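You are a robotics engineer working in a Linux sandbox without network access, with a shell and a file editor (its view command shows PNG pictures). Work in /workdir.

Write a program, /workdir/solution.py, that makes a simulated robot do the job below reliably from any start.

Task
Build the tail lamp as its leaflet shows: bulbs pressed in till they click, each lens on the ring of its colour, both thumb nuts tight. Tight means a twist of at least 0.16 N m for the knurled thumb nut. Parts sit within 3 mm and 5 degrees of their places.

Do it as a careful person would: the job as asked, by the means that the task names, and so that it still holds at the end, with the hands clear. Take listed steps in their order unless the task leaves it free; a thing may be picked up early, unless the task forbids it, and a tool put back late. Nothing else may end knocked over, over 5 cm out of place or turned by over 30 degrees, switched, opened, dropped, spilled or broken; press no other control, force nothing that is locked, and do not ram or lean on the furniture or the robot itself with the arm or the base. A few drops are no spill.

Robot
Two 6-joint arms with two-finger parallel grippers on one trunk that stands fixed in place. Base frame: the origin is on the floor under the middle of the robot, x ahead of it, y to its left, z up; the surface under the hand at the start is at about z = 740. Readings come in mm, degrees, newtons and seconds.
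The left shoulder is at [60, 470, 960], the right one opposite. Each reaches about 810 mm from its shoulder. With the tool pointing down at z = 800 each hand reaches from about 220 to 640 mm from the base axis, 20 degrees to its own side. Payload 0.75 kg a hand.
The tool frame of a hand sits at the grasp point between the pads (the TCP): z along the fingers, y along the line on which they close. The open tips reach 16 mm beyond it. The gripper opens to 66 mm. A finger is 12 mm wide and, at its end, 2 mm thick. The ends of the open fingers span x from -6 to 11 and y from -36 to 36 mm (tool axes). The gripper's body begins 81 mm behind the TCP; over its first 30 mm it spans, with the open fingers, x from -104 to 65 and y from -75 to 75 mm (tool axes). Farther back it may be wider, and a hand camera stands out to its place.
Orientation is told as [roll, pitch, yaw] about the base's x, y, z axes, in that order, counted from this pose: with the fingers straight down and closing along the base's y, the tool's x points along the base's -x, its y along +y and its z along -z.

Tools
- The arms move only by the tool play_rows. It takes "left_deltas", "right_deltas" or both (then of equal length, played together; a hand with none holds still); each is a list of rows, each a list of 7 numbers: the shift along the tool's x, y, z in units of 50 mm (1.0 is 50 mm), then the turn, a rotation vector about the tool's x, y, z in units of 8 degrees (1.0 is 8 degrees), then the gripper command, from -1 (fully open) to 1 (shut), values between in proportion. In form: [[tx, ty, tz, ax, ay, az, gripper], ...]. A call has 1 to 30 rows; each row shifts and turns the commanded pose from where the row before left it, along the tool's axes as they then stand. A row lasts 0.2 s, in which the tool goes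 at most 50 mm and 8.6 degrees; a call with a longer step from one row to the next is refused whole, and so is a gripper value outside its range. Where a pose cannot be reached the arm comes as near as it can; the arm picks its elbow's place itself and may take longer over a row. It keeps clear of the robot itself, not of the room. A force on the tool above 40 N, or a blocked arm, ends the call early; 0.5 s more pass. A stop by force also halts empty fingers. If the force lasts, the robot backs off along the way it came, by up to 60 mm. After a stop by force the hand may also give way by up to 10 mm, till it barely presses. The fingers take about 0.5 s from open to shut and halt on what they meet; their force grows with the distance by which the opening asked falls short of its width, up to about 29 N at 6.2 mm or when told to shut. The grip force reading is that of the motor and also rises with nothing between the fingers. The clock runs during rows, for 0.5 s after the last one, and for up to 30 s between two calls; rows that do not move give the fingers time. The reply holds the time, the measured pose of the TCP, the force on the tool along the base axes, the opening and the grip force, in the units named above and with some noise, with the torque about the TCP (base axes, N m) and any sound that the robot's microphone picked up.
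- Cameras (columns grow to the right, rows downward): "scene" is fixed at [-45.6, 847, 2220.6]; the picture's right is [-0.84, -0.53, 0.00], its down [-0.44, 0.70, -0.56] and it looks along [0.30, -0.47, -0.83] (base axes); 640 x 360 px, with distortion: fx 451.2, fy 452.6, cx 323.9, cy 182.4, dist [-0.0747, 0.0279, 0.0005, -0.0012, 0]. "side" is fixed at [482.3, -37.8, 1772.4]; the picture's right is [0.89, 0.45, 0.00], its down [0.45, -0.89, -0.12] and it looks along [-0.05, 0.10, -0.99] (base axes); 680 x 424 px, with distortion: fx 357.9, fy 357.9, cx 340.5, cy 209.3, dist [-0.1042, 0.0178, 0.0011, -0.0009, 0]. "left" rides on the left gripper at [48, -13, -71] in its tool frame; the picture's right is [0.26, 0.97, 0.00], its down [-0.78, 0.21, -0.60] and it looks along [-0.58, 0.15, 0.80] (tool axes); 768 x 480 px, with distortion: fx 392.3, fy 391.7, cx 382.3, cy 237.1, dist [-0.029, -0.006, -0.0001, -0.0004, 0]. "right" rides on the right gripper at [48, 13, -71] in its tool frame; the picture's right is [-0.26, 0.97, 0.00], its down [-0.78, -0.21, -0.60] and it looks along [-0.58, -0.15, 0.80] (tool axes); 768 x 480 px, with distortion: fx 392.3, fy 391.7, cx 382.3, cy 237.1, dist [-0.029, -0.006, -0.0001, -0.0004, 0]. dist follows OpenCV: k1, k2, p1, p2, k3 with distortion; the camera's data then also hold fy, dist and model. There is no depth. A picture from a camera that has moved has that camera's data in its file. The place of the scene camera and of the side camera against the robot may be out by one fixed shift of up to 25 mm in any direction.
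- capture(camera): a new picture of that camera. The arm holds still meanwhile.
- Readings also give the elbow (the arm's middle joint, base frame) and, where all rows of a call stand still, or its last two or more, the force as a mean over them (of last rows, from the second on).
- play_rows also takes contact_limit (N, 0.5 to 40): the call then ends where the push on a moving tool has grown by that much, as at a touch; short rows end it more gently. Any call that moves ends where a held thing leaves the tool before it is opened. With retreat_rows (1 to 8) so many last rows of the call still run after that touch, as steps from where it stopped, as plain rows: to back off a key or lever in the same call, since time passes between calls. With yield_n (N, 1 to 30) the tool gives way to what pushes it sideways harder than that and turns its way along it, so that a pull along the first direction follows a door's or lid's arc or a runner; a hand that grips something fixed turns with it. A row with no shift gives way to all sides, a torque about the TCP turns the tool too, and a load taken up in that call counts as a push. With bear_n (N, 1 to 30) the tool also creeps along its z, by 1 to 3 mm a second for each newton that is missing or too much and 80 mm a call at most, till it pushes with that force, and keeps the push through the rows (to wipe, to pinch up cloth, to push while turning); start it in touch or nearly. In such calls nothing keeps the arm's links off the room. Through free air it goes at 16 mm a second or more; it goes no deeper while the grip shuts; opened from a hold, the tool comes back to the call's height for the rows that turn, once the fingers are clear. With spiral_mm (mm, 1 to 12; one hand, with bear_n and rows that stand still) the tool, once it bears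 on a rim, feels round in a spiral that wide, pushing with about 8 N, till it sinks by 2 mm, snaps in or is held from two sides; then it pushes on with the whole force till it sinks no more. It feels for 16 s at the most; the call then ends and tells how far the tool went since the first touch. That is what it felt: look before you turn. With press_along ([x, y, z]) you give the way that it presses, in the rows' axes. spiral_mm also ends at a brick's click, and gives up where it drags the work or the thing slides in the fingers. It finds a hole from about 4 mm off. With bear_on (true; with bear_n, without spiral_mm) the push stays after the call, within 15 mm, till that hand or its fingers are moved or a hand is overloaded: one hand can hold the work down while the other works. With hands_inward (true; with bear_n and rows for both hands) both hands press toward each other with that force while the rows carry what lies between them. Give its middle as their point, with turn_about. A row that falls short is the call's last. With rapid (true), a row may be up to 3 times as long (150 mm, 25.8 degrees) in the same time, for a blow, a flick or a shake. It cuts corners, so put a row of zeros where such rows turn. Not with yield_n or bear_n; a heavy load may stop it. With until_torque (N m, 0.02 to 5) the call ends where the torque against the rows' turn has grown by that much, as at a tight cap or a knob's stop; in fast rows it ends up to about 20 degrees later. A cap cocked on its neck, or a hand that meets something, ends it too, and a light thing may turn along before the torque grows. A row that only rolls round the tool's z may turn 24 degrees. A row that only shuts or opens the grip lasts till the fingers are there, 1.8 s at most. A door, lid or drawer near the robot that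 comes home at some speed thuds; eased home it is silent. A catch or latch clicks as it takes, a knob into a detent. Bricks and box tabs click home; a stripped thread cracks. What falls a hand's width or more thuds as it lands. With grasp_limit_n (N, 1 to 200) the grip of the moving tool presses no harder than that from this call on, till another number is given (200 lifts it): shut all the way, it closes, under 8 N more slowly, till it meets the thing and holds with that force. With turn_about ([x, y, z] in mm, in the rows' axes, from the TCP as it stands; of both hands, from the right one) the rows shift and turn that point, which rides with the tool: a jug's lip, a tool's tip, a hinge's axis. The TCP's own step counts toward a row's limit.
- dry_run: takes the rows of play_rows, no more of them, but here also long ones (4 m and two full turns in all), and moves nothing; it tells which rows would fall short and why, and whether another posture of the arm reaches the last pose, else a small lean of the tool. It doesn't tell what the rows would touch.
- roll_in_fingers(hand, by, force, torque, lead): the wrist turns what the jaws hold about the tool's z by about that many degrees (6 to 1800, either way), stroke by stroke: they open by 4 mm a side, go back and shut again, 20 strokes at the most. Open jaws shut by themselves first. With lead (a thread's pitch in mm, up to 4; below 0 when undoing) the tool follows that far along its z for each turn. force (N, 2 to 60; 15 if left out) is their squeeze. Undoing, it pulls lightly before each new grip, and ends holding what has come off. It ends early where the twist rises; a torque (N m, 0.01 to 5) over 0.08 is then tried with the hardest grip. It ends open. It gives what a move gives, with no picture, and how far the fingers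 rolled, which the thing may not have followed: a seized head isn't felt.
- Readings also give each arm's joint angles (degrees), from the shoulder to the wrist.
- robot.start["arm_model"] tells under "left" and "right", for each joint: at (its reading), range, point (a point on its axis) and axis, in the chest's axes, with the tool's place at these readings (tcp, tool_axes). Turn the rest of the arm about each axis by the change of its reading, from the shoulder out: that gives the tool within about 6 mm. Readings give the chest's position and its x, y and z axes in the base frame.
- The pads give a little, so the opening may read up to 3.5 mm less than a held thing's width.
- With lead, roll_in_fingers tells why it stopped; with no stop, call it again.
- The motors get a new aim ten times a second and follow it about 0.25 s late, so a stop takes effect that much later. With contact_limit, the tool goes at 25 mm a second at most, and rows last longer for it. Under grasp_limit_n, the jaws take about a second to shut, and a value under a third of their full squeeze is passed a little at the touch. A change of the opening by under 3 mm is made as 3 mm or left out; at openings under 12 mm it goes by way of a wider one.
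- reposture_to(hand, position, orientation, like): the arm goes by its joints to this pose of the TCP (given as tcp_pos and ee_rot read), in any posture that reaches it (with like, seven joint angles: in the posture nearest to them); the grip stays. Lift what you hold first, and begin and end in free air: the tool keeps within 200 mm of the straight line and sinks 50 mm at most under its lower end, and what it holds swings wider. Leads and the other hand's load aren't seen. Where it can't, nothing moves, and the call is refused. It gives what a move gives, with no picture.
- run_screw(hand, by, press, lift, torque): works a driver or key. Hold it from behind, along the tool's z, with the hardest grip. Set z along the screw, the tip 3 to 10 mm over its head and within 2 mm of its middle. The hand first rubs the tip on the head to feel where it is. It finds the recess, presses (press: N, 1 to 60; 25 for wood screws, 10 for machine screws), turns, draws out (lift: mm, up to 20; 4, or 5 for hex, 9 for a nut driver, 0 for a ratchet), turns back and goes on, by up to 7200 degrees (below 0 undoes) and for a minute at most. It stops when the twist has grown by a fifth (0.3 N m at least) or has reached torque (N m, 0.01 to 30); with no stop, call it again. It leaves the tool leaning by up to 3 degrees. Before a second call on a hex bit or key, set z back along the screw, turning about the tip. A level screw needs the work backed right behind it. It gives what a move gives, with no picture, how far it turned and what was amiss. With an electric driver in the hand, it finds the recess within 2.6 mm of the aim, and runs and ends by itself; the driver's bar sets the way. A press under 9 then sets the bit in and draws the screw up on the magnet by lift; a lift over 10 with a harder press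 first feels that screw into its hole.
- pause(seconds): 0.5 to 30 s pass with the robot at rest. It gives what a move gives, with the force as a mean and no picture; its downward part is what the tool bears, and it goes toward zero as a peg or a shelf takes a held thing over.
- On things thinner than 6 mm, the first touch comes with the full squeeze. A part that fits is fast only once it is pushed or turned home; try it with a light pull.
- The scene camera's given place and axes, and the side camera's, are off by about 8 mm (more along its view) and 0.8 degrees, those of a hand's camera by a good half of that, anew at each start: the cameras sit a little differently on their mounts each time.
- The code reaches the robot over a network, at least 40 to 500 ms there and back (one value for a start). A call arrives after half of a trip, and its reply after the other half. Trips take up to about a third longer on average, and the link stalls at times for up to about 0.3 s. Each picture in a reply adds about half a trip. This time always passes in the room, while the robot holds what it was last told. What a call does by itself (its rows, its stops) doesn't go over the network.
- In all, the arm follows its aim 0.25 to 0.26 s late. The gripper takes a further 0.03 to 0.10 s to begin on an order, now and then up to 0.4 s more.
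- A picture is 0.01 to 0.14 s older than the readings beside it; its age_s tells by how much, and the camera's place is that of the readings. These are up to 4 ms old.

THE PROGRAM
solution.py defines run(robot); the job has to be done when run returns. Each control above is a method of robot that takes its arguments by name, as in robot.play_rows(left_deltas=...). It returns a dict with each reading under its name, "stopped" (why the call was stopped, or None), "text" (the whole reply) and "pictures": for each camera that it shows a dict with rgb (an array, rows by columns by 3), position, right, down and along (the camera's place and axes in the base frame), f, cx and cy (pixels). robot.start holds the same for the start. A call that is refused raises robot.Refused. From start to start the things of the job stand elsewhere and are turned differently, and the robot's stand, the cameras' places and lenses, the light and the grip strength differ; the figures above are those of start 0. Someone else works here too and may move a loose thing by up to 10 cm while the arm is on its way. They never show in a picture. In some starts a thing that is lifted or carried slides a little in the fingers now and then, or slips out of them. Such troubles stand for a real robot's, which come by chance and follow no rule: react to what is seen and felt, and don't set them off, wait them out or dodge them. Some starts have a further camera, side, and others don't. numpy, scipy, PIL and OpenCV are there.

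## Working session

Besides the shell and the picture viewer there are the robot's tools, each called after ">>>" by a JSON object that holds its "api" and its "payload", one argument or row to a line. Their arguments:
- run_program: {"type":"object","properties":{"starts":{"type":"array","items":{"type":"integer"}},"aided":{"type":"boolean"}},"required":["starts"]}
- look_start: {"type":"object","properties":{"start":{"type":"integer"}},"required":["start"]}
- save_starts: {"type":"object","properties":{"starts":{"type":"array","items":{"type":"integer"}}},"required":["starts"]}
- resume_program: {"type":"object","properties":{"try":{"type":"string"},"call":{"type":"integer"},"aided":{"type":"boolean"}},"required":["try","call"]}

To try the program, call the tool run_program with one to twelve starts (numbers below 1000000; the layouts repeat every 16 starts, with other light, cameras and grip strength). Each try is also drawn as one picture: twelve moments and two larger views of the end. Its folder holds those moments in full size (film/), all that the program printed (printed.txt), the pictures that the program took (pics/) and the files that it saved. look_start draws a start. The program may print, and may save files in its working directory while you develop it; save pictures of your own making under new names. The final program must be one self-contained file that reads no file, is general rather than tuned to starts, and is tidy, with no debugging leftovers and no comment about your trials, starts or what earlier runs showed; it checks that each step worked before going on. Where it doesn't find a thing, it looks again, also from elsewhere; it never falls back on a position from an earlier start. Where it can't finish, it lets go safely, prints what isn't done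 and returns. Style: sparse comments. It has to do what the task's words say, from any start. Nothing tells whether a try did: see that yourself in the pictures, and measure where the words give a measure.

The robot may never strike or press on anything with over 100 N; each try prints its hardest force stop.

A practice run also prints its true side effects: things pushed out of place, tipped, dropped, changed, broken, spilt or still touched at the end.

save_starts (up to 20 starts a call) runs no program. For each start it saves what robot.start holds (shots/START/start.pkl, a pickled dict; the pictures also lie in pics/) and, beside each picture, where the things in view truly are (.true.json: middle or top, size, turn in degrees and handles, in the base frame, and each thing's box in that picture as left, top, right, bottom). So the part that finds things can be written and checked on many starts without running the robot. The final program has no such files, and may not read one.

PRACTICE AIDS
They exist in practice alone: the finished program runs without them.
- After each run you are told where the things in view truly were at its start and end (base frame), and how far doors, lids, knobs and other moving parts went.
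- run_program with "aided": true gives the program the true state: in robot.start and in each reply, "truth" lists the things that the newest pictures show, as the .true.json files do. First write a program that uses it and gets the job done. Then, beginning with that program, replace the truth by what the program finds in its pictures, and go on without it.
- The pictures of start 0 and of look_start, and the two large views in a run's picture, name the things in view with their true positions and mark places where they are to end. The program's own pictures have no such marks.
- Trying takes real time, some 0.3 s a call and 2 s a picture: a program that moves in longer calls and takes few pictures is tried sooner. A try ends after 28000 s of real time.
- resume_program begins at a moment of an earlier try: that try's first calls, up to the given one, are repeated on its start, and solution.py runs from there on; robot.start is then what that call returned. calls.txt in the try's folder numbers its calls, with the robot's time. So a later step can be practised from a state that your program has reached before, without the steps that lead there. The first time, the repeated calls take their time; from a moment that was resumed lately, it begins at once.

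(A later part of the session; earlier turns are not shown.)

```bash
cd /workdir && cat dev/src/70_*.py dev/src/75_*.py
```

```text
PAD = 3.5
WALLS = {"reflector": (4, 20), "lens": (12, 32), "nut": (2.5, 14.5), "bulb": (26, 42), "bezel": (0, 8)}
WIDTHS = {"reflector": 50, "lens": 55.4, "nut": 22, "bulb": 20, "bezel": 30}
SEATS = {"reflector": 16, "bulb": 18, "lens": 16, "bezel": 19, "nut": 27}
WEDGE_WIDTH, TAB = 5.2, 122.0
LEANS = (0, 10, -10, 20, -20, 28, 35, 42)


def upright_grasp(kind, base, yaw, lean):
    """The tool pose that holds a standing round part by its wall."""
    low, high = WALLS[kind]
    R, a = hand_axes(yaw, lean), np.radians(lean)
    middle = (low + high) / 2
    return pose(base + middle * Z - R @ [1 if kind == "nut" else PAD, 0, 16 - (middle - low - 6 * abs(np.sin(a))) / np.cos(a)], R)


def nut_grasp(base, yaw):
    """The tool pose that holds a nut on its stud, well inside the pads."""
    return upright_grasp("nut", base + 0.5 * Z, yaw, 0) @ pose(-1.5 * X)


def lying_grasp(bulb, station, turn, lean, roll):
    """The tool pose that holds a lying bulb at that distance from its tip; with no turn the camera is over the dome."""
    R, a = hand_axes(heading(-bulb.pose[:3, 2]) + turn, lean), np.radians(lean)
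    depth = 8 - 6 * abs(np.sin(a)) - abs(roll) / 4
    point = apply(bulb.pose, station * Z)
    return turned(pose(point - R @ [PAD, 0, 16 - depth / np.cos(a)], R), roll * bulb.pose[:3, 2], point)


def tab_hold(bezel, arm, lean, depth=0.0):
    """The tool pose at the bezel's tab on the arm's side, leaning away from the rings, with the tips that far below it."""
    outward = bezel[:3, 1] * np.sign(bezel[:3, 1] @ (arm.shoulder - bezel[:3, 3]))
    inward = np.cross(bezel[:3, 0], Z) * np.sign(np.cross(bezel[:3, 0], Z) @ -outward)
    tool = upright_grasp("bezel", apply(bezel, 4 * Z) + TAB * outward - 4 * Z, heading(inward), lean)
    return backed(tool, -depth / np.cos(np.radians(lean)))


def held_tab(arm):
    """The pose, on the bezel, of the tab that the arm holds."""
    return min((flat_pose(side * STUD * Y, 90 - 90 * side) for side in (-1, 1)), key=lambda T: length((arm.held @ T)[:3, 3]))


def wider(width):
    return min(width + 14, FULL_OPENING)


def backed(tool, distance):
    return tool @ pose(-distance * Z)


def carried_over(T, start, end, turn):
    return turned(shifted(T, end - start), turn * Z, end)


class Planner(Bench):
    """Chooses grasps. A quality above 0 means that the arm reaches a pose well and touches nothing there."""

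    def quality(self, arm, tools, opening, posts):
        ease = min(arm.ease(tool) for tool in tools)
        if ease < 0:
            return ease - 10
        return min(ease / 2, min(self.room(arm, tool, opening, posts) for tool in tools) - 1, 6)

    def awkward(self, arm, tool):
        return abs(arm.motors(tool)[5]) / 150 + 8 * abs(tool[2, 1])

    def best_taking(self, arm, part, tools, width, flaw=0.0):
        posts, opening = self.obstacles(part.spot, part), wider(width)
        return best((self.quality(arm, [backed(tool, d) for d in (0, 20, 45, 100)], opening, posts)
                     - self.awkward(arm, tool) - flaw, tool) for tool in tools)

    def best_setting(self, arm, part, tools):
        posts, opening = self.obstacles(tools[0][:3, 3], part), min(WIDTHS[part.kind] + 9, FULL_OPENING)
        high = (55 if part.kind == "nut" else 80) * Z
        return best((self.quality(arm, [tool, backed(tool, 40), shifted(tool, 25 * Z), shifted(tool, high)], opening, posts)
                     - self.awkward(arm, tool), tool) for tool in tools)

    def grasps(self, arm, part, lean):
        if part.kind == "bulb":
            return [lying_grasp(part, 24, turn, lean, roll) for turn in (0, 180) for roll in (0, -14, 14)]
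        return [upright_grasp(part.kind, part.spot, self.facing(arm, part.spot) + yaw, lean) for yaw in range(-96, 97, 16)]

    def plan_move(self, part, base, arms, leans=LEANS, turns=range(0, 360, 15)):
        """Quality, arm, grasp and final tool pose for moving a part to a base."""
        plans = []
        for arm, lean in itertools.product(arms, leans):
            taking, grasp = self.best_taking(arm, part, self.grasps(arm, part, lean), WIDTHS[part.kind])
            if taking > -8:
                setting, target = self.best_setting(arm, part, [carried_over(grasp, part.spot, base, t) for t in turns])
                plans.append((min(taking, setting) - abs(lean) / 25, arm, grasp, target))
        return best(plans)

    def plan_bulb(self, bulb, seat):
        """Quality, the arm that takes the bulb by its wedge, that grasp, and the other hand's pose at the seat."""
        plans = []
        for giver in self.arms:
            takings = [self.best_taking(giver, bulb, [lying_grasp(bulb, 0.5, turn, lean if turn else -lean, roll)],
                                        WEDGE_WIDTH, turn / 180 + abs(lean - 12) / 30)
                       for turn, lean, roll in itertools.product((0, 180), (0, 12, 24), (0, -14, 14))]
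            taking, grasp = best(takings)
            for yaw, lean in itertools.product((0, -15, 15), (20, 28, 35)) if taking > -8 else ():
                target = upright_grasp("bulb", seat[:3, 3], heading(seat[:3, 0]) + yaw, lean)
                setting = self.best_setting(self.other(giver), bulb, [target])[0] - abs(yaw) / 30 - (lean - 20) / 25
                plans.append((min(taking, setting) + 0.1 * (taking + setting - 12), giver, grasp, target))
        return best(plans)

    def plan_bezel(self, bezel, seat):
        """Quality, arm, a deep grasp on one of the bezel's tabs, and final tool pose."""
        plans = []
        for arm, lean in itertools.product(self.arms, range(15, 46, 5)):
            grasp = tab_hold(bezel.pose, arm, lean, np.clip(bezel.pose[2, 3] - TABLE - 2, 0, 5))
            target = seat @ inverse(bezel.pose) @ grasp
            posts = self.obstacles(grasp[:3, 3], bezel)
            taking = self.quality(arm, [shifted(grasp, up * Z) for up in (4, 20)], wider(WIDTHS["bezel"]), posts)
            plans.append((min(taking, arm.ease(target) / 2) - lean / 25, arm, grasp, target))
        return best(plans)

    def tab_lean(self, arm):
        """The lean with which the arm best reaches its tab of the fitted bezel."""
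        seat = shifted(self.housing, SEATS["bezel"] * Z)
        return best((min(arm.ease(tab_hold(seat, arm, lean)), 12) - abs(lean - 22) / 10, lean) for lean in range(15, 46, 5))[1]

    def tab_grasp(self, arm):
        return tab_hold(shifted(self.housing, (SEATS["bezel"] + 0.5) * Z), arm, self.tab_lean(arm))

    def free_spots(self, part, shoulders):
        """Bare places for a part, those that suit the shoulders first."""
        grid = table_grid(self.frame, CELL)
        width = CELL * cv2.distanceTransform(np.pad(np.uint8(self.bare), 1), cv2.DIST_L2, 5)[1:-1, 1:-1]
        space = np.minimum(width, gap(grid, self.posts(part))) - part.shape.radius
        strain = sum(np.maximum(np.abs(length((grid - shoulder)[..., :2]) - 430) - 80, 0) for shoulder in shoulders)
        cost = np.where((space > 12) & (grid[..., 0] > 245), strain - 2.5 * np.minimum(space, 40), np.inf)
        while np.isfinite(cost.min()):
            spot = grid.reshape(-1, 3)[cost.argmin()]
            cost[length(grid - spot) < 35] = np.inf
            yield spot

    def plan_relay(self, part, plan):
        """Like plan_move, to a place on the bench from which the given plan works."""
        home, start, plans = part.pose, part.spot, []
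        for spot in itertools.islice(self.free_spots(part, [arm.shoulder for arm in self.arms]), 10):
            for turn in range(0, 360, 30) if part.kind == "bulb" else [0]:
                part.pose = carried_over(home, start, spot, turn)
                onward = plan(part)[0]
                part.pose = home
                if onward > max(best(plans)[0], -3):
                    turns = [turn] if part.kind == "bulb" else range(0, 360, 15)
                    quality, *move = self.plan_move(part, spot, self.arms, turns=turns)
                    plans.append((min(quality, onward), *move))
            if best(plans)[0] > 2.5:
                break
        return best(plans)

    def meeting(self, giver, held):
        """A bulb pose at which both hands hold it at ease and far from each other, and the taker's hold."""
        taker, options = self.other(giver), []
        for x, azimuth, slope, roll in itertools.product((330, 400), range(0, 360, 30), (30, 60, 90, 120), range(0, 360, 30)):
            bulb = pose([x, 0, TABLE + 220], rot(Z * azimuth) @ rot(Y * slope) @ rot(Z * roll))
            giving = bulb @ inverse(giver.held)
            if giving[2, 2] < 0.2 and giver.ease(giving) > 12:
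                for hold in (held, held @ flat_pose([0, 0, 0], 180)):
                    taking = bulb @ inverse(hold)
                    ease = min(giver.ease(giving), taker.ease(taking), taker.ease(backed(taking, 90)))
                    options.append((min(ease, 25) - 8 * max(giving[2, 2], taking[2, 2]), bulb, hold))
        for _, bulb, hold in sorted(options, key=lambda option: -option[0]):
            one, two = (hand_spheres(arm, bulb @ inverse(T), 30)[-len(BODY) - 4:] for arm, T in ((giver, giver.held), (taker, hold)))
            apart = length(one[:, None, :3] - two[:, :3]) - one[:, 3:] - two[:, 3]
            if apart.min() > 15 and min(np.min(self.leaflets(s[:, :3]) - s[:, 3]) for s in (one, two)) > 30:
                print("   meeting", _, apart.min(), bulb[:3, 3], bulb[:3, 2])  #D
                return bulb, hold
        raise Trouble("there is no place to pass the bulb")


ENTRY = {"reflector": 12, "bulb": 10, "lens": 20, "nut": 1}


class Worker(Planner):
    """Taking, carrying and setting down."""

    def spot_again(self, view, part):
        """Corrects a part's pose from a close view; returns how it moved."""
        if part.kind == "bezel":
            share, found = refit(view, part.shape, part.pose, part.pose, [4, 4, 0.7, 0.1, 0.1, 1.5], (2.5, 1.6, 1.2, 0.8), 0.8,
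                                 self.lamp.posts(self.housing))
            seen = Part("bezel", found, share)
        else:
            hue = hues(view, self.frame)
            seen = judge(view, hue, part.kind, part.pose)
            if seen.edges < 0.75:
                second = judge(view, hue, part.kind, shifted(part.pose, slide(view, part.shape, part.pose, 12)))
                seen = max(seen, second, key=lambda option: option.edges)
        print("   spot", part, seen.colour, round(seen.score, 2), round(seen.edges, 2), seen.spot - part.spot)  #D
        if seen.edges < 0.55:
            self.parts.remove(part)
            raise Trouble(f"the {part} is not where it was")
        shift, part.pose = seen.pose @ inverse(part.pose), seen.pose
        return shift

    def reach(self, arm, grasp, what):
        """Lowers the open fingers round something."""
        arm.move(grasp, speed=12)
        arm.settle(grasp, [PAD, 0, 10], side=1.0, up=1.0, turn=2.5)
        print("   grasp error", arm.error(grasp, [PAD, 0, 10]), arm.force)  #D
        if length(arm.error(grasp, [PAD, 0, 10])[:3]) > 3.5:
            raise Trouble(f"the fingers did not get round the {what}")

    def take(self, arm, part, grasp, width):
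        self.park(self.other(arm))
        arm.opening, self.lost_at = wider(width), part.spot
        self.travel(arm, self.drawn_in(arm, backed(grasp, (TABLE + 92 - grasp[2, 3]) / -grasp[2, 2])))
        grasp = self.spot_again(arm.look(), part) @ grasp
        arm.move(backed(grasp, 22 + 1.2 * part.shape.middle[2] * (part.kind != "bulb")))
        grasp = self.spot_again(arm.look(), part) @ grasp
        self.reach(arm, grasp, part)
        self.close_on(arm, part, width)
        self.parts.remove(part)
        arm.move(shifted(grasp, (55 if part.pose[2, 3] > TABLE + 12 else 25) * Z),
                 self.raised(arm, grasp, TABLE + 84 - part.pose[2, 3]), speed=20)

    def raised(self, arm, tool, height):
        """A higher pose clear of the leaflets. The bezel swings about its free end, which may still be down."""
        high = shifted(tool, height * Z)
        shift = (self.drawn_in(arm, high) - high)[:3, 3]
        if arm.load.kind != "bezel":
            return shifted(high, shift)
        lever = (high[:3, 3] - apply(high @ arm.held, 4 * Z)) * [2, 2, 0]
        return shifted(turned(high, np.degrees(np.cross(lever, shift)) / (lever @ lever), high[:3, 3]), shift)

    def squeeze(self, arm, width, what):
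        arm.set_opening(0)
        print("   width", arm.width, arm.force)  #D
        if not -4 < arm.width - width < 2:
            arm.set_opening(wider(width))
            raise Trouble(f"the {what} was not gripped")

    def close_on(self, arm, part, width):
        held = inverse(arm.tool) @ part.pose
        self.squeeze(arm, width, part)
        if width == WEDGE_WIDTH or part.kind == "bezel":
            held = turned(held, np.degrees(np.cross(held[:3, 0], Y)) * np.sign(held[1, 0]), np.array([PAD, 0, 10]))
        arm.load, arm.held = part, shifted(held, -apply(held, part.shape.middle)[1] * Y)

    def look_at_load(self, arm):
        """Measures how the load sits in the fingers; returns the view with the load hidden."""
        view, part = arm.look(), arm.load
        shape = {"bulb": ClearBulb, "bezel": SHAPES["tab"]}.get(part.kind, part.shape)
        end = held_tab(arm) if part.kind == "bezel" else pose()
        share, found = refit(view, shape, view.tool @ arm.held @ end, view.tool @ pose([PAD, 0, 5]),
                             [2, 0.6, 2, 0.7, 4, 0.7], (1.2, 0.8, 0.5, 0.5), 0.86)
        print("   in hand", round(share, 2), untwist(inverse(arm.held @ end) @ inverse(view.tool) @ found))  #D
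        if share < 0.5:
            raise Trouble(f"the {part} does not sit well in the fingers")
        arm.held = inverse(view.tool) @ found @ inverse(end)
        view.clear &= 1 - cv2.dilate(part.shape.mask(view, arm.carried), np.ones((9, 9), np.uint8))
        return view

    def locate_lamp(self, view, guess=None):
        """Corrects the housing's pose from a view, if that shows it well."""
        guess = self.housing if guess is None else guess
        share, found = refit(view, self.lamp, guess, guess, [4, 4, 0.7, 0.1, 0.1, 1.5], (2.5, 1.6, 1.2, 0.8, 0.6), 0.75)
        print("   lamp", round(share, 2), untwist(inverse(self.housing) @ found))  #D
        if share > 0.62:
            self.housing = flat_pose([*found[:2, 3], TABLE], heading(found[:3, 0]))
        return share > 0.62

    def find_lamp(self, arm):
        """Looks for the housing from higher up, also where it may have been moved to."""
        for yaw, distance in ((35, 320), (60, 350), (10, 300)):
            for tool in itertools.islice(self.viewpoints(arm, apply(self.housing, Z * PLATE), distance, 100, [yaw]), 1):
                view = self.look_from(arm, tool)
                guess = search_outline(view, self.frame, stadium(114.8, 40.9, 0), lambda x, y: np.hypot(x, y) < 130)
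                if self.locate_lamp(view, guess) or self.locate_lamp(view):
                    return
        raise Trouble("the housing was not found")

    def pass_over(self, giver, held):
        """Hands a bulb that is held by its wedge to the other hand, which takes it by the dome."""
        taker, bulb = self.other(giver), giver.load
        place, held = self.meeting(giver, held)
        self.travel(giver, place @ inverse(giver.held))
        if giver.held[0, 2] > 0:
            self.look_at_load(giver)
        taker.opening, seen = 36, giver.carried
        self.travel(taker, backed(seen @ inverse(held), 110))
        for distance in (45, 18):
            taker.move(backed(seen @ inverse(held), distance), speed=15)
            share, found = refit(taker.look(), ClearBulb, seen, seen @ pose(21 * Z), [2, 2, 2, 2, 1, 1], (1.5, 1, 0.7, 0.5), 0.8)
            print("   seen", round(share, 2), untwist(inverse(seen) @ found))  #D
            if share > 0.6:
                seen = found
        if share <= 0.6:
            raise Trouble("the bulb was not seen in the other hand")
        taker.move(seen @ inverse(held), speed=10)
        taker.settle(seen @ inverse(held), [PAD, 0, 5], side=0.9, up=1.0)
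        self.close_on(taker, Part("bulb", seen, 1), WIDTHS["bulb"])
        taker.load.pose, giver.load = pose(bulb.spot), None
        giver.set_opening(26)
        giver.move(backed(giver.tool, 70))
        self.park(giver)

    def lower(self, arm, goal):
        """Feels its way down with the load; returns the height that is left."""
        point = arm.held[:3, 3]
        height, before = -arm.error(goal, point)[2], np.inf
        while before - height > 1.8 and height > -1.5:
            arm.move(shifted(goal, max(height - 5, -3.5) * Z), speed=4, learn=False)
            before, height = height, -arm.error(goal, point)[2]
            print("   down", -arm.error(goal, point), arm.force)  #D
        return height

    def insert(self, arm, target, place):
        """Brings the load down to a place on the housing; returns its seat, turned as the load is."""
        kind, entry = arm.load.kind, ENTRY[arm.load.kind]
        yaw = heading((inverse(self.housing) @ target @ arm.held)[:3, 0])
        seat = aim = flat_pose(place, 180 * round(yaw / 180) if kind == "bulb" else yaw)

        def goal(height):
            if kind == "nut":
                return pose(apply(self.housing, aim[:3, 3] + height * Z) - target[:3, :3] @ arm.held[:3, 3], target[:3, :3])
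            return shifted(self.housing @ aim, height * Z) @ inverse(arm.held)
        overview = arm.viewpoint(apply(self.housing, place), 230, target[:3, :3], (382, 60))
        self.travel(arm, self.drawn_in(arm, overview))
        if not self.locate_lamp(self.look_at_load(arm)):
            raise Trouble("the housing was not seen")
        arm.move(goal(70 - 15 * (kind == "nut")))
        if kind == "nut":
            self.locate_lamp(self.look_at_load(arm))
        for attempt in range(7):
            arm.move(goal(entry + 11), speed=15)
            self.locate_lamp(self.look_at_load(arm))
            if attempt > 1:
                aim = shifted(seat, 1.2 * rot(144 * attempt * Z)[0])
            for height in (entry + 6, entry + 3):
                arm.move(goal(height), speed=4)
            arm.settle(goal(entry + 3), arm.held[:3, 3], side=0.6)
            print("   entry", arm.error(goal(entry + 3), arm.held[:3, 3]), arm.force)  #D
            if kind == "nut":
                arm.move(goal(-2), speed=3, learn=False)
                return seat
            if self.lower(arm, goal(0)) < (6.5 if kind == "bulb" else 5):
                return seat
        raise Trouble(f"the {arm.load} did not go in")

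    def watch_bezel(self, helper, arm):
        """Measures with the other hand's camera how the bezel hangs from its tab, about which it may tilt."""
        view, pivot, options = helper.look(), arm.tool @ pose([PAD, 0, 7]), []
        for tilt in sorted(range(-30, 50, 2), key=abs):
            guess = turned(arm.carried, tilt * pivot[:3, 1], pivot[:3, 3])
            if angle(view.eye - guess[:3, 3], guess[:3, 2]) < 80 and best(options)[0] < 0.75:
                options.append(fit_shape(view, SHAPES["bezel"], guess, pivot, [3, 3, 3, 1, 3, 1], (4, 2.5, 1.6, 1.2, 0.8))[::-1])
        share, found = best(options)
        print("   watch", round(share, 2), len(options), untwist(inverse(pivot) @ found @ inverse(arm.carried) @ pivot), apply(found, [STUD * Y, -STUD * Y])[:, 2] - TABLE)  #D
        if share < 0.65:
            raise Trouble("the bezel was not seen in the other hand")
        arm.held = inverse(arm.tool) @ found

    def hoist_bezel(self, arm, target):
        """Lifts the bezel until its free end is above the lenses too, and brings it over the lamp."""
        helper = self.other(arm)
        helper.opening = 56
        if not self.locate_lamp(self.look_from(helper, self.drawn_in(helper, backed(self.tab_grasp(helper), 110)))):
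            raise Trouble("the housing was not seen")
        helper.move(self.drawn_in(helper, backed(shifted(self.tab_grasp(helper), 70 * Z), 130)))
        for _ in range(5):
            self.watch_bezel(helper, arm)
            lack = TABLE + 98 - apply(arm.carried, [STUD * Y, -STUD * Y])[:, 2].min()
            if lack < 8:
                target = self.housing @ target
                return arm.move(shifted(target, (arm.tool - target)[2, 3] * Z), speed=10)
            arm.move(self.raised(arm, arm.tool, min(lack + 4, 90)), speed=12)
        raise Trouble("the bezel hangs too low")

    @contextlib.contextmanager
    def joined(self, helper, arm, level):
        """The second hand takes the bezel's free tab and lifts it level; on trouble it gives the bezel back."""
        lean, helper.opening = self.tab_lean(helper), 44
        for distance in (60, 22):
            self.watch_bezel(helper, arm)
            helper.move(backed(tab_hold(arm.carried, helper, lean, 3), distance), speed=15)
        self.watch_bezel(helper, arm)
        pivot, bezel, hanging = apply(arm.tool, [PAD, 0, 7]), arm.carried, arm.held
        slope = np.degrees(np.arcsin(np.cross(bezel[:3, 2], Z) @ arm.tool[:3, 1])) * arm.tool[:3, 1]
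        print("   slope", slope)  #D
        arc = [tab_hold(turned(bezel, share * slope, pivot), helper, lean, 3) for share in (0, 0.33, 0.67, 1)]
        self.reach(helper, arc[0], "bezel")
        self.squeeze(helper, WIDTHS["bezel"], "bezel")
        helper.move(*arc[1:], speed=8, learn=False)
        helper.load, helper.held, arm.held = arm.load, inverse(arc[-1]) @ turned(bezel, slope, pivot), level
        heights = [hand.tool[2, 3] for hand in self.arms]
        try:
            yield
        except Trouble:
            self.move_both([shifted(hand.tool, (z - hand.tool[2, 3]) * Z) for hand, z in zip(self.arms, heights)], 6)
            helper.move(*arc[::-1], speed=8, learn=False)
            arm.held = hanging
            self.let_go(helper)
            raise
        self.let_go(*self.arms)

    def lower_bezel(self):
        """Both hands take the bezel down over the lenses, each with its tab's hole over the stud as it sees it."""
        leans = {arm: angle(arm.tool[:3, 2], -Z) for arm in self.arms}
        lamps = {arm: self.housing for arm in self.arms}

        def hole(arm):
            return (arm.held @ held_tab(arm))[:3, 3]

        def goal(arm, offset):
            R = hand_axes(heading(arm.mirror * lamps[arm][:3, 1]), leans[arm])
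            tool = pose(apply(lamps[arm], offset - arm.mirror * STUD * Y) - R @ hole(arm), R)
            return shifted(tool, max(TABLE + PLATE + 0.5 - apply(tool, finger_points(30, FINGER[:1]))[..., 2].min(), 0) * Z)

        def go(height, speed, shifts=np.zeros((2, 3)), settle=False):
            goals = [goal(arm, height * Z + shift) for arm, shift in zip(self.arms, shifts)]
            self.move_both(goals, speed)
            for arm, tool in zip(self.arms, goals) if settle else ():
                arm.settle(tool, hole(arm), side=0.8, up=2.5, turn=2, tries=3)
            print("   both", height, *[arm.error(g, hole(arm))[:3] for arm, g in zip(self.arms, goals)], self.left.force, self.right.force)  #D
            return np.array([apply(arm.tool, hole(arm))[2] - TABLE for arm in self.arms])
        for _ in range(3):
            go(78, 8)
            seen = {arm: self.housing for arm in self.arms if self.locate_lamp(self.look_at_load(arm))}
            if not seen:
                raise Trouble("the housing was not seen")
            lamps = {arm: seen.get(arm, self.housing) for arm in self.arms}
            go(68, 4, settle=True)
            if any(go(height, 4).max() > height + 6 for height in (58, 48, 42)):
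                continue
            shifts = np.zeros((2, 3))
            for attempt in range(1, 6):
                go(38, 3, shifts, settle=True)
                stuck = go(27, 3, shifts) > 31.5
                if not stuck.any():
                    go(SEATS["bezel"], 3)
                    return
                go(40, 3, shifts)
                shifts[stuck] = 1.6 * rot(90 * attempt * Z)[0]
        raise Trouble("the bezel does not go down")

    def click_in(self, arm):
        """Presses ever harder on the bulb until it clicks."""
        start, point = arm.tool, arm.held[:3, 3]
        arm.heard = ""
        for force in range(6, 31, 3):
            arm.bear(shifted(start, (arm.tool - start)[2, 3] * Z), point, force)
            print("   press", force, -arm.error(start, point), arm.force)  #D
            if "snap" in arm.heard or "click" in arm.heard:
                break
        arm.bear(arm.tool, point, 1)
        return "snap" in arm.heard or "click" in arm.heard

    def let_go(self, *arms):
        for arm in arms:
            arm.load = None
            arm.set_opening(min(arm.width + 11, FULL_OPENING))
        for arm in arms:
            clear = backed(arm.tool, 40)
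            arm.move(clear, self.drawn_in(arm, shifted(clear, max(TABLE + 100 - clear[2, 3], 0) * Z)), speed=18)

    def put_down(self, arm, target):
        """Sets the load on the bench."""
        part = arm.load
        self.travel(arm, self.drawn_in(arm, shifted(target, 84 * Z)))
        with contextlib.suppress(Trouble):
            self.look_at_load(arm)
        T = target @ arm.held
        if part.kind == "bulb":
            goal = shifted(target, (TABLE - apply(T, part.shape.corners)[:, 2].min()) * Z)
            part.pose = flat_pose([*apply(T, part.shape.middle)[:2], TABLE], heading(T[:3, 2])) @ LYING
        else:
            part.pose = flat_pose([*T[:2, 3], part.pose[2, 3] if part.kind == "bezel" else TABLE], heading(T[:3, 0]))
            goal = part.pose @ inverse(arm.held)
        arm.move(shifted(goal, 25 * Z), shifted(goal, 6 * Z), speed=15)
        self.lower(arm, goal)
        self.parts.append(part)
        self.let_go(arm)

    def set_aside(self, arm):
        """Puts the load back where it lay, or on another free place."""
        part = arm.load
        home = part.pose @ inverse(arm.held)
        if part.kind != "bezel":
            spots = itertools.islice(self.free_spots(part, [arm.shoulder]), 4)
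            home = best(self.best_setting(arm, part, [carried_over(home, part.spot, spot, turn) for turn in range(0, 360, 20)])
                        for spot in spots)[1]
        self.put_down(arm, home)
```

```bash
cd /workdir && cat dev/src/30_*.py dev/src/50_*.py dev/src/55_*.py
```

```text
def camera_pose(picture):
    u, _, vt = np.linalg.svd(np.stack([picture["right"], picture["down"], picture["along"]], 1))
    return pose(picture["position"], u @ vt)


def sample(image, uv):
    uv = np.asarray(uv, np.float32)
    return cv2.remap(image, uv[..., 0], uv[..., 1], cv2.INTER_LINEAR, borderMode=cv2.BORDER_REPLICATE)


def finger_points(opening, sections):
    """Corners of both fingers' cross-sections in the tool frame."""
    return np.array([[[x, side * (opening / 2 + y), z] for z, xs, ys in sections for x in xs for y in ys]
                     for side in (-1, 1)])


FINGER = [(16, (-2.5, 9.5), (0, 2)), (3, (-5, 12), (0, 7)), (-12, (-8.5, 15.5), (0.5, 13)),
          (-37, (-14, 21), (2.5, 24)), (-42, (-18, 28), (3, 31)), (-62, (-20, 34), (4, 33))]


class View:
    """A hand camera's picture with its true pose."""

    def __init__(self, picture, arm):
        self.rgb = cv2.GaussianBlur(np.asarray(picture["rgb"], np.float32), (0, 0), 0.7)
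        self.tones = 16 * np.sqrt(self.rgb) @ np.float32([[0.3, 1, 0.5], [0.3, 0, -1], [0.3, -1, 0.5]])
        self.focal = np.array([picture["f"], picture.get("fy", picture["f"])])
        self.middle = np.array([picture["cx"], picture["cy"]])
        self.dist = np.array(picture.get("dist", np.zeros(5)), float)
        self.size = np.array(self.rgb.shape[1::-1])
        self.arm, self.reading, self.width = arm, arm.reading, arm.width
        self.update()

    def update(self):
        self.tool = self.arm.corrected(self.reading)
        self.pose = self.tool @ self.arm.camera()
        self.clear = np.ones(self.rgb.shape[:2], np.uint8)
        for sections in zip(FINGER, FINGER[1:]):
            for corners in finger_points(self.width, sections):
                uv = np.clip(self.project(apply(self.tool, corners)), -4000, 4000).astype(np.int32)
                cv2.fillConvexPoly(self.clear, cv2.convexHull(uv), 0)
        self.clear = cv2.erode(self.clear, np.ones((13, 13), np.uint8), borderValue=0)

    @property
    def eye(self):
        return self.pose[:3, 3]

    def scale(self, point):
        return self.focal[0] / length(point - self.eye)

    def project(self, P):
        c = (np.asarray(P, float) - self.eye) @ self.pose[:3, :3]
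        x, y = c[..., 0] / np.maximum(c[..., 2], 1), c[..., 1] / np.maximum(c[..., 2], 1)
        k1, k2, p1, p2, k3 = self.dist
        r = np.minimum(x * x + y * y, 2.0)
        g = 1 + r * (k1 + r * (k2 + r * k3))
        bent = [x * g + 2 * p1 * x * y + p2 * (r + 2 * x * x), y * g + p1 * (r + 2 * y * y) + 2 * p2 * x * y]
        return np.stack(bent, -1) * self.focal + self.middle

    def rays(self, uv):
        K = np.array([[self.focal[0], 0, self.middle[0]], [0, self.focal[1], self.middle[1]], [0, 0, 1]])
        flat = cv2.undistortPoints(np.array(uv, float).reshape(-1, 1, 2), K, self.dist).reshape(-1, 2)
        return unit(np.c_[flat, np.ones(len(flat))]) @ self.pose[:3, :3].T

    def sees(self, uv):
        uv = np.clip(uv, 0, self.size - 1).astype(int)
        return self.clear[uv[..., 1], uv[..., 0]] > 0

    def outline(self, points, along, out):
        """Pixels of edge points and their outward normals in the picture."""
        uv = self.project(points)
        t = self.project(points + 0.1 * along) - uv
        n = unit(np.c_[t[:, 1], -t[:, 0]])
        return uv, n * np.sign(np.sum(n * (self.project(points + 0.1 * out) - uv), 1))[:, None]


def find_edges(image, uv, normals, reach, contrast):
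    """Along each normal, the nearby place where the image falls most steeply."""
    t = np.arange(-reach - 1.5, reach + 1.6, 0.5)
    profile = sample(image, uv[:, None] + normals[:, None] * t[None, :, None])
    fall, t = profile[:, :-2] - profile[:, 2:], t[1:-1]
    if fall.ndim == 3:
        fall = length(fall)
    peaks = (fall[:, 1:-1] >= fall[:, :-2]) & (fall[:, 1:-1] >= fall[:, 2:])
    k = 1 + np.argmax(peaks * (fall * np.exp(-0.5 * (t / reach) ** 2))[:, 1:-1], 1)
    a, b, c = (fall[np.arange(len(k)), k + i] for i in (-1, 0, 1))
    offset = t[k] + 0.25 * np.clip((a - c) / np.minimum(a - 2 * b + c, -1e-6), -2, 2)
    return uv + normals * offset[:, None], (b > contrast) & (b >= a) & (b >= c)


def circle(centre, radius, n=48, inward=False):
    """Points, tangents and outward directions of a level circle."""
    a = np.arange(n) * 2 * np.pi / n
    out = np.c_[np.cos(a), np.sin(a), 0 * a]
    return np.stack([centre + radius * out, np.cross(Z, out), -out if inward else out], 1)


def moved_edges(T, edges):
    return apply(T, edges[:, 0]), edges[:, 1] @ T[:3, :3].T, edges[:, 2] @ T[:3, :3].T


def lathe(*profile):
    """Corners of a solid of revolution about z, from (radius, height) pairs."""
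    return np.vstack([circle([0, 0, h], r, 40)[:, 0] for r, h in profile])


def wire(start, end):
    along = unit(np.subtract(end, start))
    ring = circle([0, 0, 0], 0.48, 12)[:, 0] @ np.array([X, np.cross(along, X), along])
    return np.vstack([start + ring, end + ring])


def stadium(half, radius, height):
    """Edge points of a level slot shape that runs along y."""
    ends = circle([0, 0, height], radius, 2 * int(radius))
    ends[:, 0, 1] += half * np.sign(ends[:, 0, 1])
    sides = [[[side * radius, y, height], side * Y, side * X] for side in (-1, 1) for y in np.arange(-half, half, 3.0)]
    return np.vstack([ends, sides])


def bezel_face():
    rims = np.vstack([circle([0, y, 8], 35.9, 64) for y in SOCKETS])
    tabs = stadium(STUD, 14.3, 8)
    return np.vstack([rims[np.abs(rims[:, 0, 0]) > 17], tabs[np.abs(tabs[:, 0, 1]) > 107],
                      *[circle([0, y, 8], 30, 56, True) for y in SOCKETS]])


def tab_edges():
    """The chamfered end of the bezel that points along y, about its hole."""
    sides = [[[side * 13.8, y, 8], side * Y, side * X] for side in (-1, 1) for y in range(-24, 0, 2)]
    return np.vstack([sides, circle(8 * Z, 13.8, 60)[1:30], circle(6.8 * Z, 15, 60)[1:30], circle(1.2 * Z, 15, 60)[5:26],
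                      circle(8 * Z, 4.8, 24), circle(6.8 * Z, 3.6, 20)[11:]])


class Shape:
    """A thing as convex pieces (the first in front), lines on its upper side, and upright posts (x, y, top, radius) that fill it."""

    def __init__(self, middle, radius, posts, pieces=(), lines=np.zeros((0, 3, 3))):
        self.middle, self.radius, self.pieces, self.lines = middle * Z, radius, pieces, lines
        self.filling = np.array(posts, float)
        self.corners = np.vstack(pieces)[::5] if pieces else np.vstack([lines[::6, 0], lines[::6, 0] * [1, 1, 0]])

    def posts(self, T):
        tops, radii = apply(T, self.filling[:, :3]), self.filling[:, 3]
        return np.c_[tops + np.outer(radii * length(T[:2, 2]), Z), radii]

    def hulls(self, view, T):
        for piece in self.pieces:
            uv = view.project(apply(T, piece)).astype(np.float32)
            order = cv2.convexHull(uv, returnPoints=False).ravel()
            yield piece[order], uv[order]

    def edges(self, view, T):
        """Points that show as edges, and their normals in the picture."""
        def depth(hull, uv):
            return np.array([cv2.pointPolygonTest(hull, (float(u), float(v)), True) for u, v in uv])
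        hulls = list(self.hulls(view, T))
        uv, across = view.outline(*moved_edges(T, self.lines))
        shown = np.abs(depth(hulls[0][1], uv)) > 1.5 if hulls else np.ones(len(uv), bool)
        points, normals = [self.lines[shown, 0]], [across[shown]]
        for i, (corners, uv) in enumerate(hulls):
            steps = np.roll(uv, -1, 0) - uv
            ends = np.cumsum(length(steps))
            stations = np.arange(0.5, ends[-1], max(2.5, ends[-1] / 120))
            k = np.searchsorted(ends, stations)
            back = ((ends[k] - stations) / length(steps[k]))[:, None]
            shown = np.ones(len(k), bool)
            for _, other in hulls[:i]:
                shown &= depth(other, uv[k] + (1 - back) * steps[k]) <= 0
            points.append((back * corners[k] + (1 - back) * np.roll(corners, -1, 0)[k])[shown])
            normals.append(unit(steps[k, ::-1] * [1, -1])[shown])
        return np.vstack(points), np.vstack(normals)

    def mask(self, view, T):
        mask = np.zeros(view.clear.shape, np.uint8)
        for _, uv in self.hulls(view, T):
            cv2.fillConvexPoly(mask, np.clip(uv, -4000, 4000).round().astype(np.int32), 1)
        if not self.pieces:
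            tabs = np.outer(np.r_[-144:-107:4, 108:145:4], Y) + 4 * Z
            for point in apply(T, np.vstack([self.lines[:, 0] - 3 * self.lines[:, 2] - 4 * Z, tabs])):
                u, v = np.clip(view.project(point), -4000, 4000)
                cv2.circle(mask, (int(u), int(v)), int(5.5 * view.scale(point)), 1, -1)
        return mask


NO_POSTS = np.zeros((0, 4))
WEDGE = np.array([[i * x, j * y, z] for i in (-1, 1) for j in (-1, 1)
                  for x, y, z in ((1.5, 7, 0), (2.5, 7, 1), (1.5, 8, 1), (2.5, 7, 10), (1.5, 8, 10))])
PINCH = np.array([[[side * 1.2, y, 10], side * Y, side * X] for side in (-1, 1) for y in np.linspace(-6.5, 6.5, 27)])
SHAPES = {
    "reflector": Shape(10, 25, [(0, 0, 20, 25)], [lathe((25, 0), (25, 19.2), (24.5, 19.7))],
                       np.vstack([circle(19.6 * Z, 24.7, 60), circle(4 * Z, 12, 36)])),
    "bulb": Shape(21, 21, [(0, 0, 5, 7), (0, 0, 19, 10), (0, 0, 33, 10), (0, 0, 41, 6)],
                  [lathe((7.5, 10), (10, 14.1), (10, 33.1), (8.5, 38), (4.6, 41.2), (0.5, 42)), WEDGE]),
    "filament": Shape(21, 21, [], [wire([0, -3.5, 26.8], [0, 3.5, 26.8])]
                      + [wire([0, y, 11], [0, y, 26.8]) for y in (-3.5, 3.5)], np.vstack([circle(10 * Z, 7.5, 60), PINCH])),
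    "lens": Shape(24, 31, [(0, 0, 2, 30.6), (0, 0, 32, 27.7), (0, 0, 40, 25.5), (0, 0, 46, 20), (0, 0, 50, 10)],
                  [lathe((27.7, 2), (27.7, 32), (26.2, 39), (22, 44.7), (15.5, 48.4), (8, 49.7)),
                   lathe((30.6, 0), (30.6, 2))]),
    "nut": Shape(7, 11, [(0, 0, 14.5, 11)], [lathe((11, 2.7), (11, 14.5))],
                 np.vstack([circle(14.5 * Z, 11, 32), circle(14.5 * Z, 3.3, 24)])),
    "bezel": Shape(4, 37, [(0, y, 8, 37) for y in SOCKETS] + [(0, y, 8, 15) for y in (-STUD, -118, 118, STUD)],
                   lines=bezel_face()),
    "tab": Shape(4, 15, [], lines=tab_edges()),
    "plate": Shape(8, 41, [(0, y, 16, 41) for y in np.linspace(-114.8, 114.8, 13)] + [(-45, PITCH, 20, 16)],
                   [np.vstack([stadium(114.8, 40.9, z)[:, 0] for z in (1.5, 14.6)])], RINGS),
    "socket": Shape(6, 12, [(0, 0, 12, 11.8)], lines=circle(12 * Z, 11.5, 32)),
    "stud": Shape(9, 3, [(0, 0, 18, 3)], [lathe((3, 3), (3, 17), (2, 18))]),
}


class Assembly:
    """The housing with whatever has been fitted to it."""

    def __init__(self):
        self.members = ([(SHAPES["plate"], pose())] + [(SHAPES["socket"], pose([0, y, 16])) for y in SOCKETS]
                        + [(SHAPES["stud"], pose([0, y, 16])) for y in (-STUD, STUD)])

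    def posts(self, T):
        return np.vstack([shape.posts(T @ seat) for shape, seat in self.members])

    def edges(self, view, T):
        edges = [(seat, *shape.edges(view, T @ seat)) for shape, seat in self.members]
        points, normals = np.vstack([apply(seat, P) for seat, P, _ in edges]), np.vstack([n for _, _, n in edges])
        shown = ~hidden(apply(T, points), view.eye, self.posts(T))
        return points[shown], normals[shown]


class ClearBulb:
    """A bulb from close by, where the filament shows through the glass."""

    @staticmethod
    def edges(view, T):
        return [np.vstack(arrays) for arrays in zip(SHAPES["bulb"].edges(view, T), SHAPES["filament"].edges(view, T))]


def hidden(points, eye, posts):
    """Which points lie behind or inside one of the posts."""
    rays = (eye - points)[:, None]
    away = posts[:, :3] - points[:, None]
    nearest = np.sum(away[..., :2] * rays[..., :2], -1) / np.sum(rays[..., :2] ** 2, -1)
    share = np.clip(np.minimum(nearest, away[..., 2] / rays[..., 2]), 0, 1)
    return ((length((away - share[..., None] * rays)[..., :2]) < posts[:, 3] - 0.8) & (away[..., 2] > 0.8)).any(1)


def fit_shape(view, shape, T, frame, spread, reaches, posts=NO_POSTS):
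    """Fits a pose to the edges, with that spread of errors in the frame; also returns the share of edges met."""
    x, within = np.zeros(6), inverse(frame) @ T

    def misfit(x):
        return np.sum((view.project(apply(frame @ twist(x) @ within, P[ok])) - found[ok]) * normals[ok], 1)
    for span in reaches:
        T, reach = frame @ twist(x) @ within, max(span * view.scale(frame[:3, 3]), 2)
        P, normals = shape.edges(view, T)
        uv = view.project(apply(T, P))
        shown = view.sees(uv) & ~hidden(apply(T, P), view.eye, posts)
        found, ok = find_edges(view.tones, uv, normals, reach, 3.0)
        ok &= shown
        x = solve(lambda x: misfit(x) / 2, x, np.array(spread, float), max(reach / 8, 0.3), 2)[0]
    met = np.abs(misfit(x)) < max(1.6, 0.5 * view.scale(frame[:3, 3]))
    return frame @ twist(x) @ within, met.sum() / max(shown.sum(), 40)


def contrast(view, points, across):
    """For each set of edge points, the mean contrast across them."""
    uv = view.project(points)
    steps = length(sample(view.tones, uv + across) - sample(view.tones, uv - across))
    return np.mean(np.minimum(steps, 20) * view.sees(uv), 1)


def slide(view, shape, T, span):
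    """The level shift at which a shape's edges meet most contrast."""
    P, normals = shape.edges(view, T)
    steps = np.linspace(-span, span, 21)
    shifts = np.array([[x, y, 0] for x in steps for y in steps])
    across = normals * max(1.5, 0.08 * span * view.scale(T[:3, 3]))
    return shifts[contrast(view, apply(T, P) + shifts[:, None], across).argmax()]


def spin(view, shape, T, turns):
    """The pose, turned about its own axis, at which a shape's edges meet most contrast."""
    def strength(T):
        P, normals = shape.edges(view, T)
        return contrast(view, apply(T, P)[None], normals)[0]
    return max((T @ pose(R=rot(Z * turn)) for turn in turns), key=strength)


def fit_spin(view, T):
    """Corrects the turn about its axis of a bulb that is seen from close by."""
    T = spin(view, ClearBulb, T, range(-44, 45, 2))
    return fit_shape(view, ClearBulb, T, T @ pose(21 * Z), [0.5, 0.5, 0.5, 1, 1, 4], (0.5, 0.4))[0]


def match(view, shape, T, frame, spread):
    """The pose at which a shape's edges meet most contrast, among random ones of that spread in the frame."""
    P, normals = shape.edges(view, T)
    P, best, rng = apply(inverse(frame) @ T, P), np.zeros(6), np.random.default_rng(0)
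    for share, count in ((1, 3000), (0.35, 1200), (0.12, 600)):
        xs = np.vstack([best, best + share * np.multiply(spread, rng.standard_normal((count, 6)))])
        points = apply(frame, P + xs[:, None, :3] + np.cross(np.radians(xs[:, None, 3:]), P))
        best = xs[np.argmax(contrast(view, points, normals) * (1 - 0.006 * np.sum((xs / spread) ** 2, 1)))]
    return frame @ twist(best) @ inverse(frame) @ T


def refit(view, shape, T, frame, spread, reaches, good, posts=NO_POSTS):
    """Share of edges met and pose: near T if the share is good there, else the best that wider searches give."""
    options = []
    for doubt in (0, 0.6, 1.5, 3.5):
        guess = match(view, shape, T, frame, np.multiply(spread, doubt)) if doubt else T
        options.append(fit_shape(view, shape, guess, frame, spread, reaches, posts)[::-1])
        if options[-1][0] > good:
            break
    print("   refit", [round(float(o[0]), 2) for o in options], end="")  #D
    return best(options)
LYING = pose([-21, 0, 10], np.stack([Y, Z, X], 1))


class Part:
    """A loose part. A bulb's frame has its origin at the wedge's tip and y along the wedge's width."""

    def __init__(self, kind, T, score=0.0, colour=None):
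        self.kind, self.shape, self.pose, self.colour = kind, SHAPES[kind], T, colour
        self.score = self.edges = score

    @property
    def spot(self):
        return np.r_[apply(self.pose, self.shape.middle)[:2], TABLE if self.kind == "bulb" else self.pose[2, 3]]

    @property
    def posts(self):
        return self.shape.posts(self.pose)

    def __str__(self):
        return f"{self.colour} {self.kind}" if self.colour else self.kind


def table_grid(frame, step):
    """The part of the bench top on which loose things can lie."""
    gx, gy = np.meshgrid(np.arange(-250, 180, step), np.arange(-460, 440, step), indexing="ij")
    return apply(frame, np.stack([gx, gy, 0 * gx], -1))


def hues(view, frame):
    """Per pixel: how much redder and greener than the bench's wood it is, and how much brighter."""
    logs = np.log(view.rgb + 8) @ np.float32([[1, -0.5, 0], [0, 1, 1], [-1, -0.5, 0]])
    grid = table_grid(frame, 6).reshape(-1, 3)
    x, y, _ = apply(inverse(frame), grid).T
    uv = view.project(grid)
    wood = view.sees(uv) & (x > -205) & (x < 135) & (np.abs(y) < 335) & (np.hypot(x, np.maximum(np.abs(y) - 113, 0)) > 55)
    values = sample(logs, uv[wood][None])[0] if wood.sum() > 30 else logs[view.clear > 0]
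    values = values[(values[:, 0] > 0.2) & (values[:, 0] < 1.3)]
    return logs - np.median(values, 0).astype(np.float32) if len(values) else logs


def foreign(hue):
    """0 for wood, in light or shade, and 1 for anything else."""
    warm, green = hue[..., 0], hue[..., 1]
    return np.clip(np.maximum.reduce([-warm / 0.2 - 0.35, warm / 0.4 - 0.6, np.abs(green) / 0.06 - 0.7]), 0, 1)


def judge(view, hue, kind, T):
    """Fits a part to the picture near a pose on the table, and scores it by its edges and its colour."""
    part = Part(kind, T)
    spread = [8, 8, 0.01, 0.01, 0.01, 15 if kind == "bulb" else 0.01]
    part.pose, part.edges = fit_shape(view, part.shape, T, pose(part.spot), spread, (3, 2, 1.2, 0.8))
    if kind == "bulb" and part.edges > 0.45:
        T = spin(view, part.shape, part.pose, range(0, 180, 15))
        part.pose, part.edges = fit_shape(view, part.shape, T, pose(part.spot), spread, (1.2, 0.8))
    shown = view.sees(view.project(apply(part.pose, part.shape.corners))).mean()
    mask = part.shape.mask(view, part.pose)
    near, far = (cv2.dilate(mask, np.ones((n, n), np.uint8)) for n in (5, 5 + int(8 * view.scale(part.spot))))
    inner = hue[cv2.erode(mask, np.ones((3, 3), np.uint8)) & view.clear > 0]
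    around = hue[(far > near) & (view.clear > 0)]
    if min(len(inner), len(around)) < 30 or shown < 0.6:
        return part
    warm, green, light = np.median(inner, 0)
    shade = np.percentile(inner[:, 2], 20)
    if kind == "reflector":
        likely = warm < 0.12 and shade < -0.2
    elif kind == "bulb":
        likely = -0.7 < warm < -0.12 and light > -0.08
    elif kind == "lens":
        likely = warm > 0.7 or (warm < -0.12 and shade > -0.5)
        part.colour = "white" if warm < 0 else "red" if green < -0.3 else "orange"
    else:
        hole, face = (np.median(sample(hue, view.project(apply(part.pose, lathe((r, 14.5))))[None])[0], 0) for r in (1.3, 7))
        likely = hole[2] < face[2] - 0.3 and (face[1] > 0.04 or face[2] > 0.15)
    filled = min(foreign(inner).mean() / (0.35 if kind in ("reflector", "nut") else 0.8), 1)
    part.score = likely * part.edges * filled * (1 - 0.7 * foreign(around).mean()) * min(1, shown + 0.25)
    part.evidence = np.array([part.edges, filled, foreign(around).mean(), shown, warm, green, light, likely])  #D
    return part


def find_parts(view, hue, frame, taken, besides=()):
    """The loose parts that a view shows on the table, away from the posts in taken and besides some that are known."""
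    grid = table_grid(frame, 2)
    uv = view.project(grid + 10 * Z)
    seen = view.sees(uv).astype(np.float32)
    for part in besides:
        seen *= 1 - sample(cv2.dilate(part.shape.mask(view, part.pose), np.ones((7, 7), np.uint8)), uv)
    detail = cv2.morphologyEx(hue[..., 2], cv2.MORPH_GRADIENT, np.ones((3, 3), np.uint8))
    marks = sample(foreign(hue), uv) * seen
    busy = np.maximum(marks, sample(np.clip(detail / 0.12 - 0.7, 0, 1), uv) * seen)
    steep = length(grid - view.eye) < 1.75 * (view.eye[2] - TABLE)
    radii = 2 * np.hypot(*np.mgrid[-25:26, -25:26])

    def share(r0, r1):
        band = ((radii >= r0) & (radii <= r1)).astype(np.float32)
        return cv2.filter2D(busy, -1, band) / np.maximum(cv2.filter2D(seen, -1, band), 0.6 * band.sum())
    parts = []
    for kinds, blob in ((("nut", "bulb"), share(0, 11) - share(22, 28)), (("reflector", "lens"), share(12, 26) - share(38, 46))):
        for i, j in np.argwhere((blob == cv2.dilate(blob, np.ones((15, 15), np.uint8))) & (blob > 0.3) & steep):
            if gap(grid[i, j], taken) < 6:
                continue
            close = length(grid - grid[i, j]) < 26
            offsets, weights = (grid - grid[i, j])[close, :2], (marks + 0.3 * busy)[close] ** 2 + 1e-4
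            yaw = heading(np.linalg.eigh(np.cov(offsets.T, aweights=weights))[1][:, 1])
            for kind in kinds:
                shape, middle = SHAPES[kind], grid[i, j] + 10 * Z
                if kind == "lens":
                    middle += (view.eye - middle) * 14 / (view.eye - middle)[2]
                place = [*middle[:2], TABLE]
                for T in [flat_pose(place, yaw + turn) @ LYING for turn in (0, 180)] if kind == "bulb" else [pose(place)]:
                    parts.append(judge(view, hue, kind, shifted(T, slide(view, shape, T, 8 + shape.radius / 2.5))))
    return distinct([part for part in parts if part.score > 0.55 and gap(part.spot, taken) > 6])


def gap(points, posts):
    """Level distance from points to the nearest post."""
    return np.min(length(points[..., None, :2] - posts[:, :2]) - posts[:, 3], -1, initial=1000)


def distinct(parts):
    """Of parts that would overlap, the best."""
    kept = []
    for part in sorted(parts, key=lambda part: -part.score):
        if all(length(part.spot - other.spot) > 0.7 * (part.shape.radius + other.shape.radius) for other in kept):
            kept.append(part)
    return kept


def search_outline(view, frame, lines, allowed):
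    """The level pose at which an outline best parts wood from other things; allowed picks places by x and y."""
    grid = table_grid(frame, 2)
    uv = view.project(grid + 16 * Z)
    x, y, _ = np.moveaxis(apply(inverse(frame), grid), -1, 0)
    marks = np.float32((sample(foreign(hues(view, frame)), uv) - 0.3) * view.sees(uv))
    options = []
    for yaw in range(-30, 31, 3):
        points, _, out = moved_edges(flat_pose([0, 0, 0], yaw), lines)
        template = np.zeros((171, 171), np.float32)
        for side in (-1, 1):
            cells = np.round((points + 3 * side * out) / 2).astype(int) + 85
            np.add.at(template, (cells[:, 0], cells[:, 1]), -side)
        fit = cv2.filter2D(marks, -1, template, borderType=cv2.BORDER_CONSTANT) * allowed(x, y)
        options.append((fit.max(), flat_pose(grid.reshape(-1, 3)[fit.argmax()], heading(frame[:3, 0]) + yaw)))
    return best(options)[1]


def find_bezel(view, frame):
    """The best match for the bezel that lies apart from the housing, with its share of edges as its score."""
    T = search_outline(view, frame, SHAPES["bezel"].lines, lambda x, y: np.abs(x) > 60)
    options = []
    for y, z in itertools.product(SOCKETS, (8, 0)):
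        guess = T @ pose([0, y, z])
        found, share = fit_shape(view, SHAPES["bezel"], guess, guess, [6, 6, 0.1, 0.01, 0.01, 3], (4, 3, 2, 1.2, 0.8))
        shown = view.sees(view.project(apply(found, SHAPES["bezel"].corners))).mean()
        options.append(Part("bezel", found, share * min(1, shown + 0.3) - 0.05 * (z == 0)))
    return max(options, key=lambda part: part.score)
```

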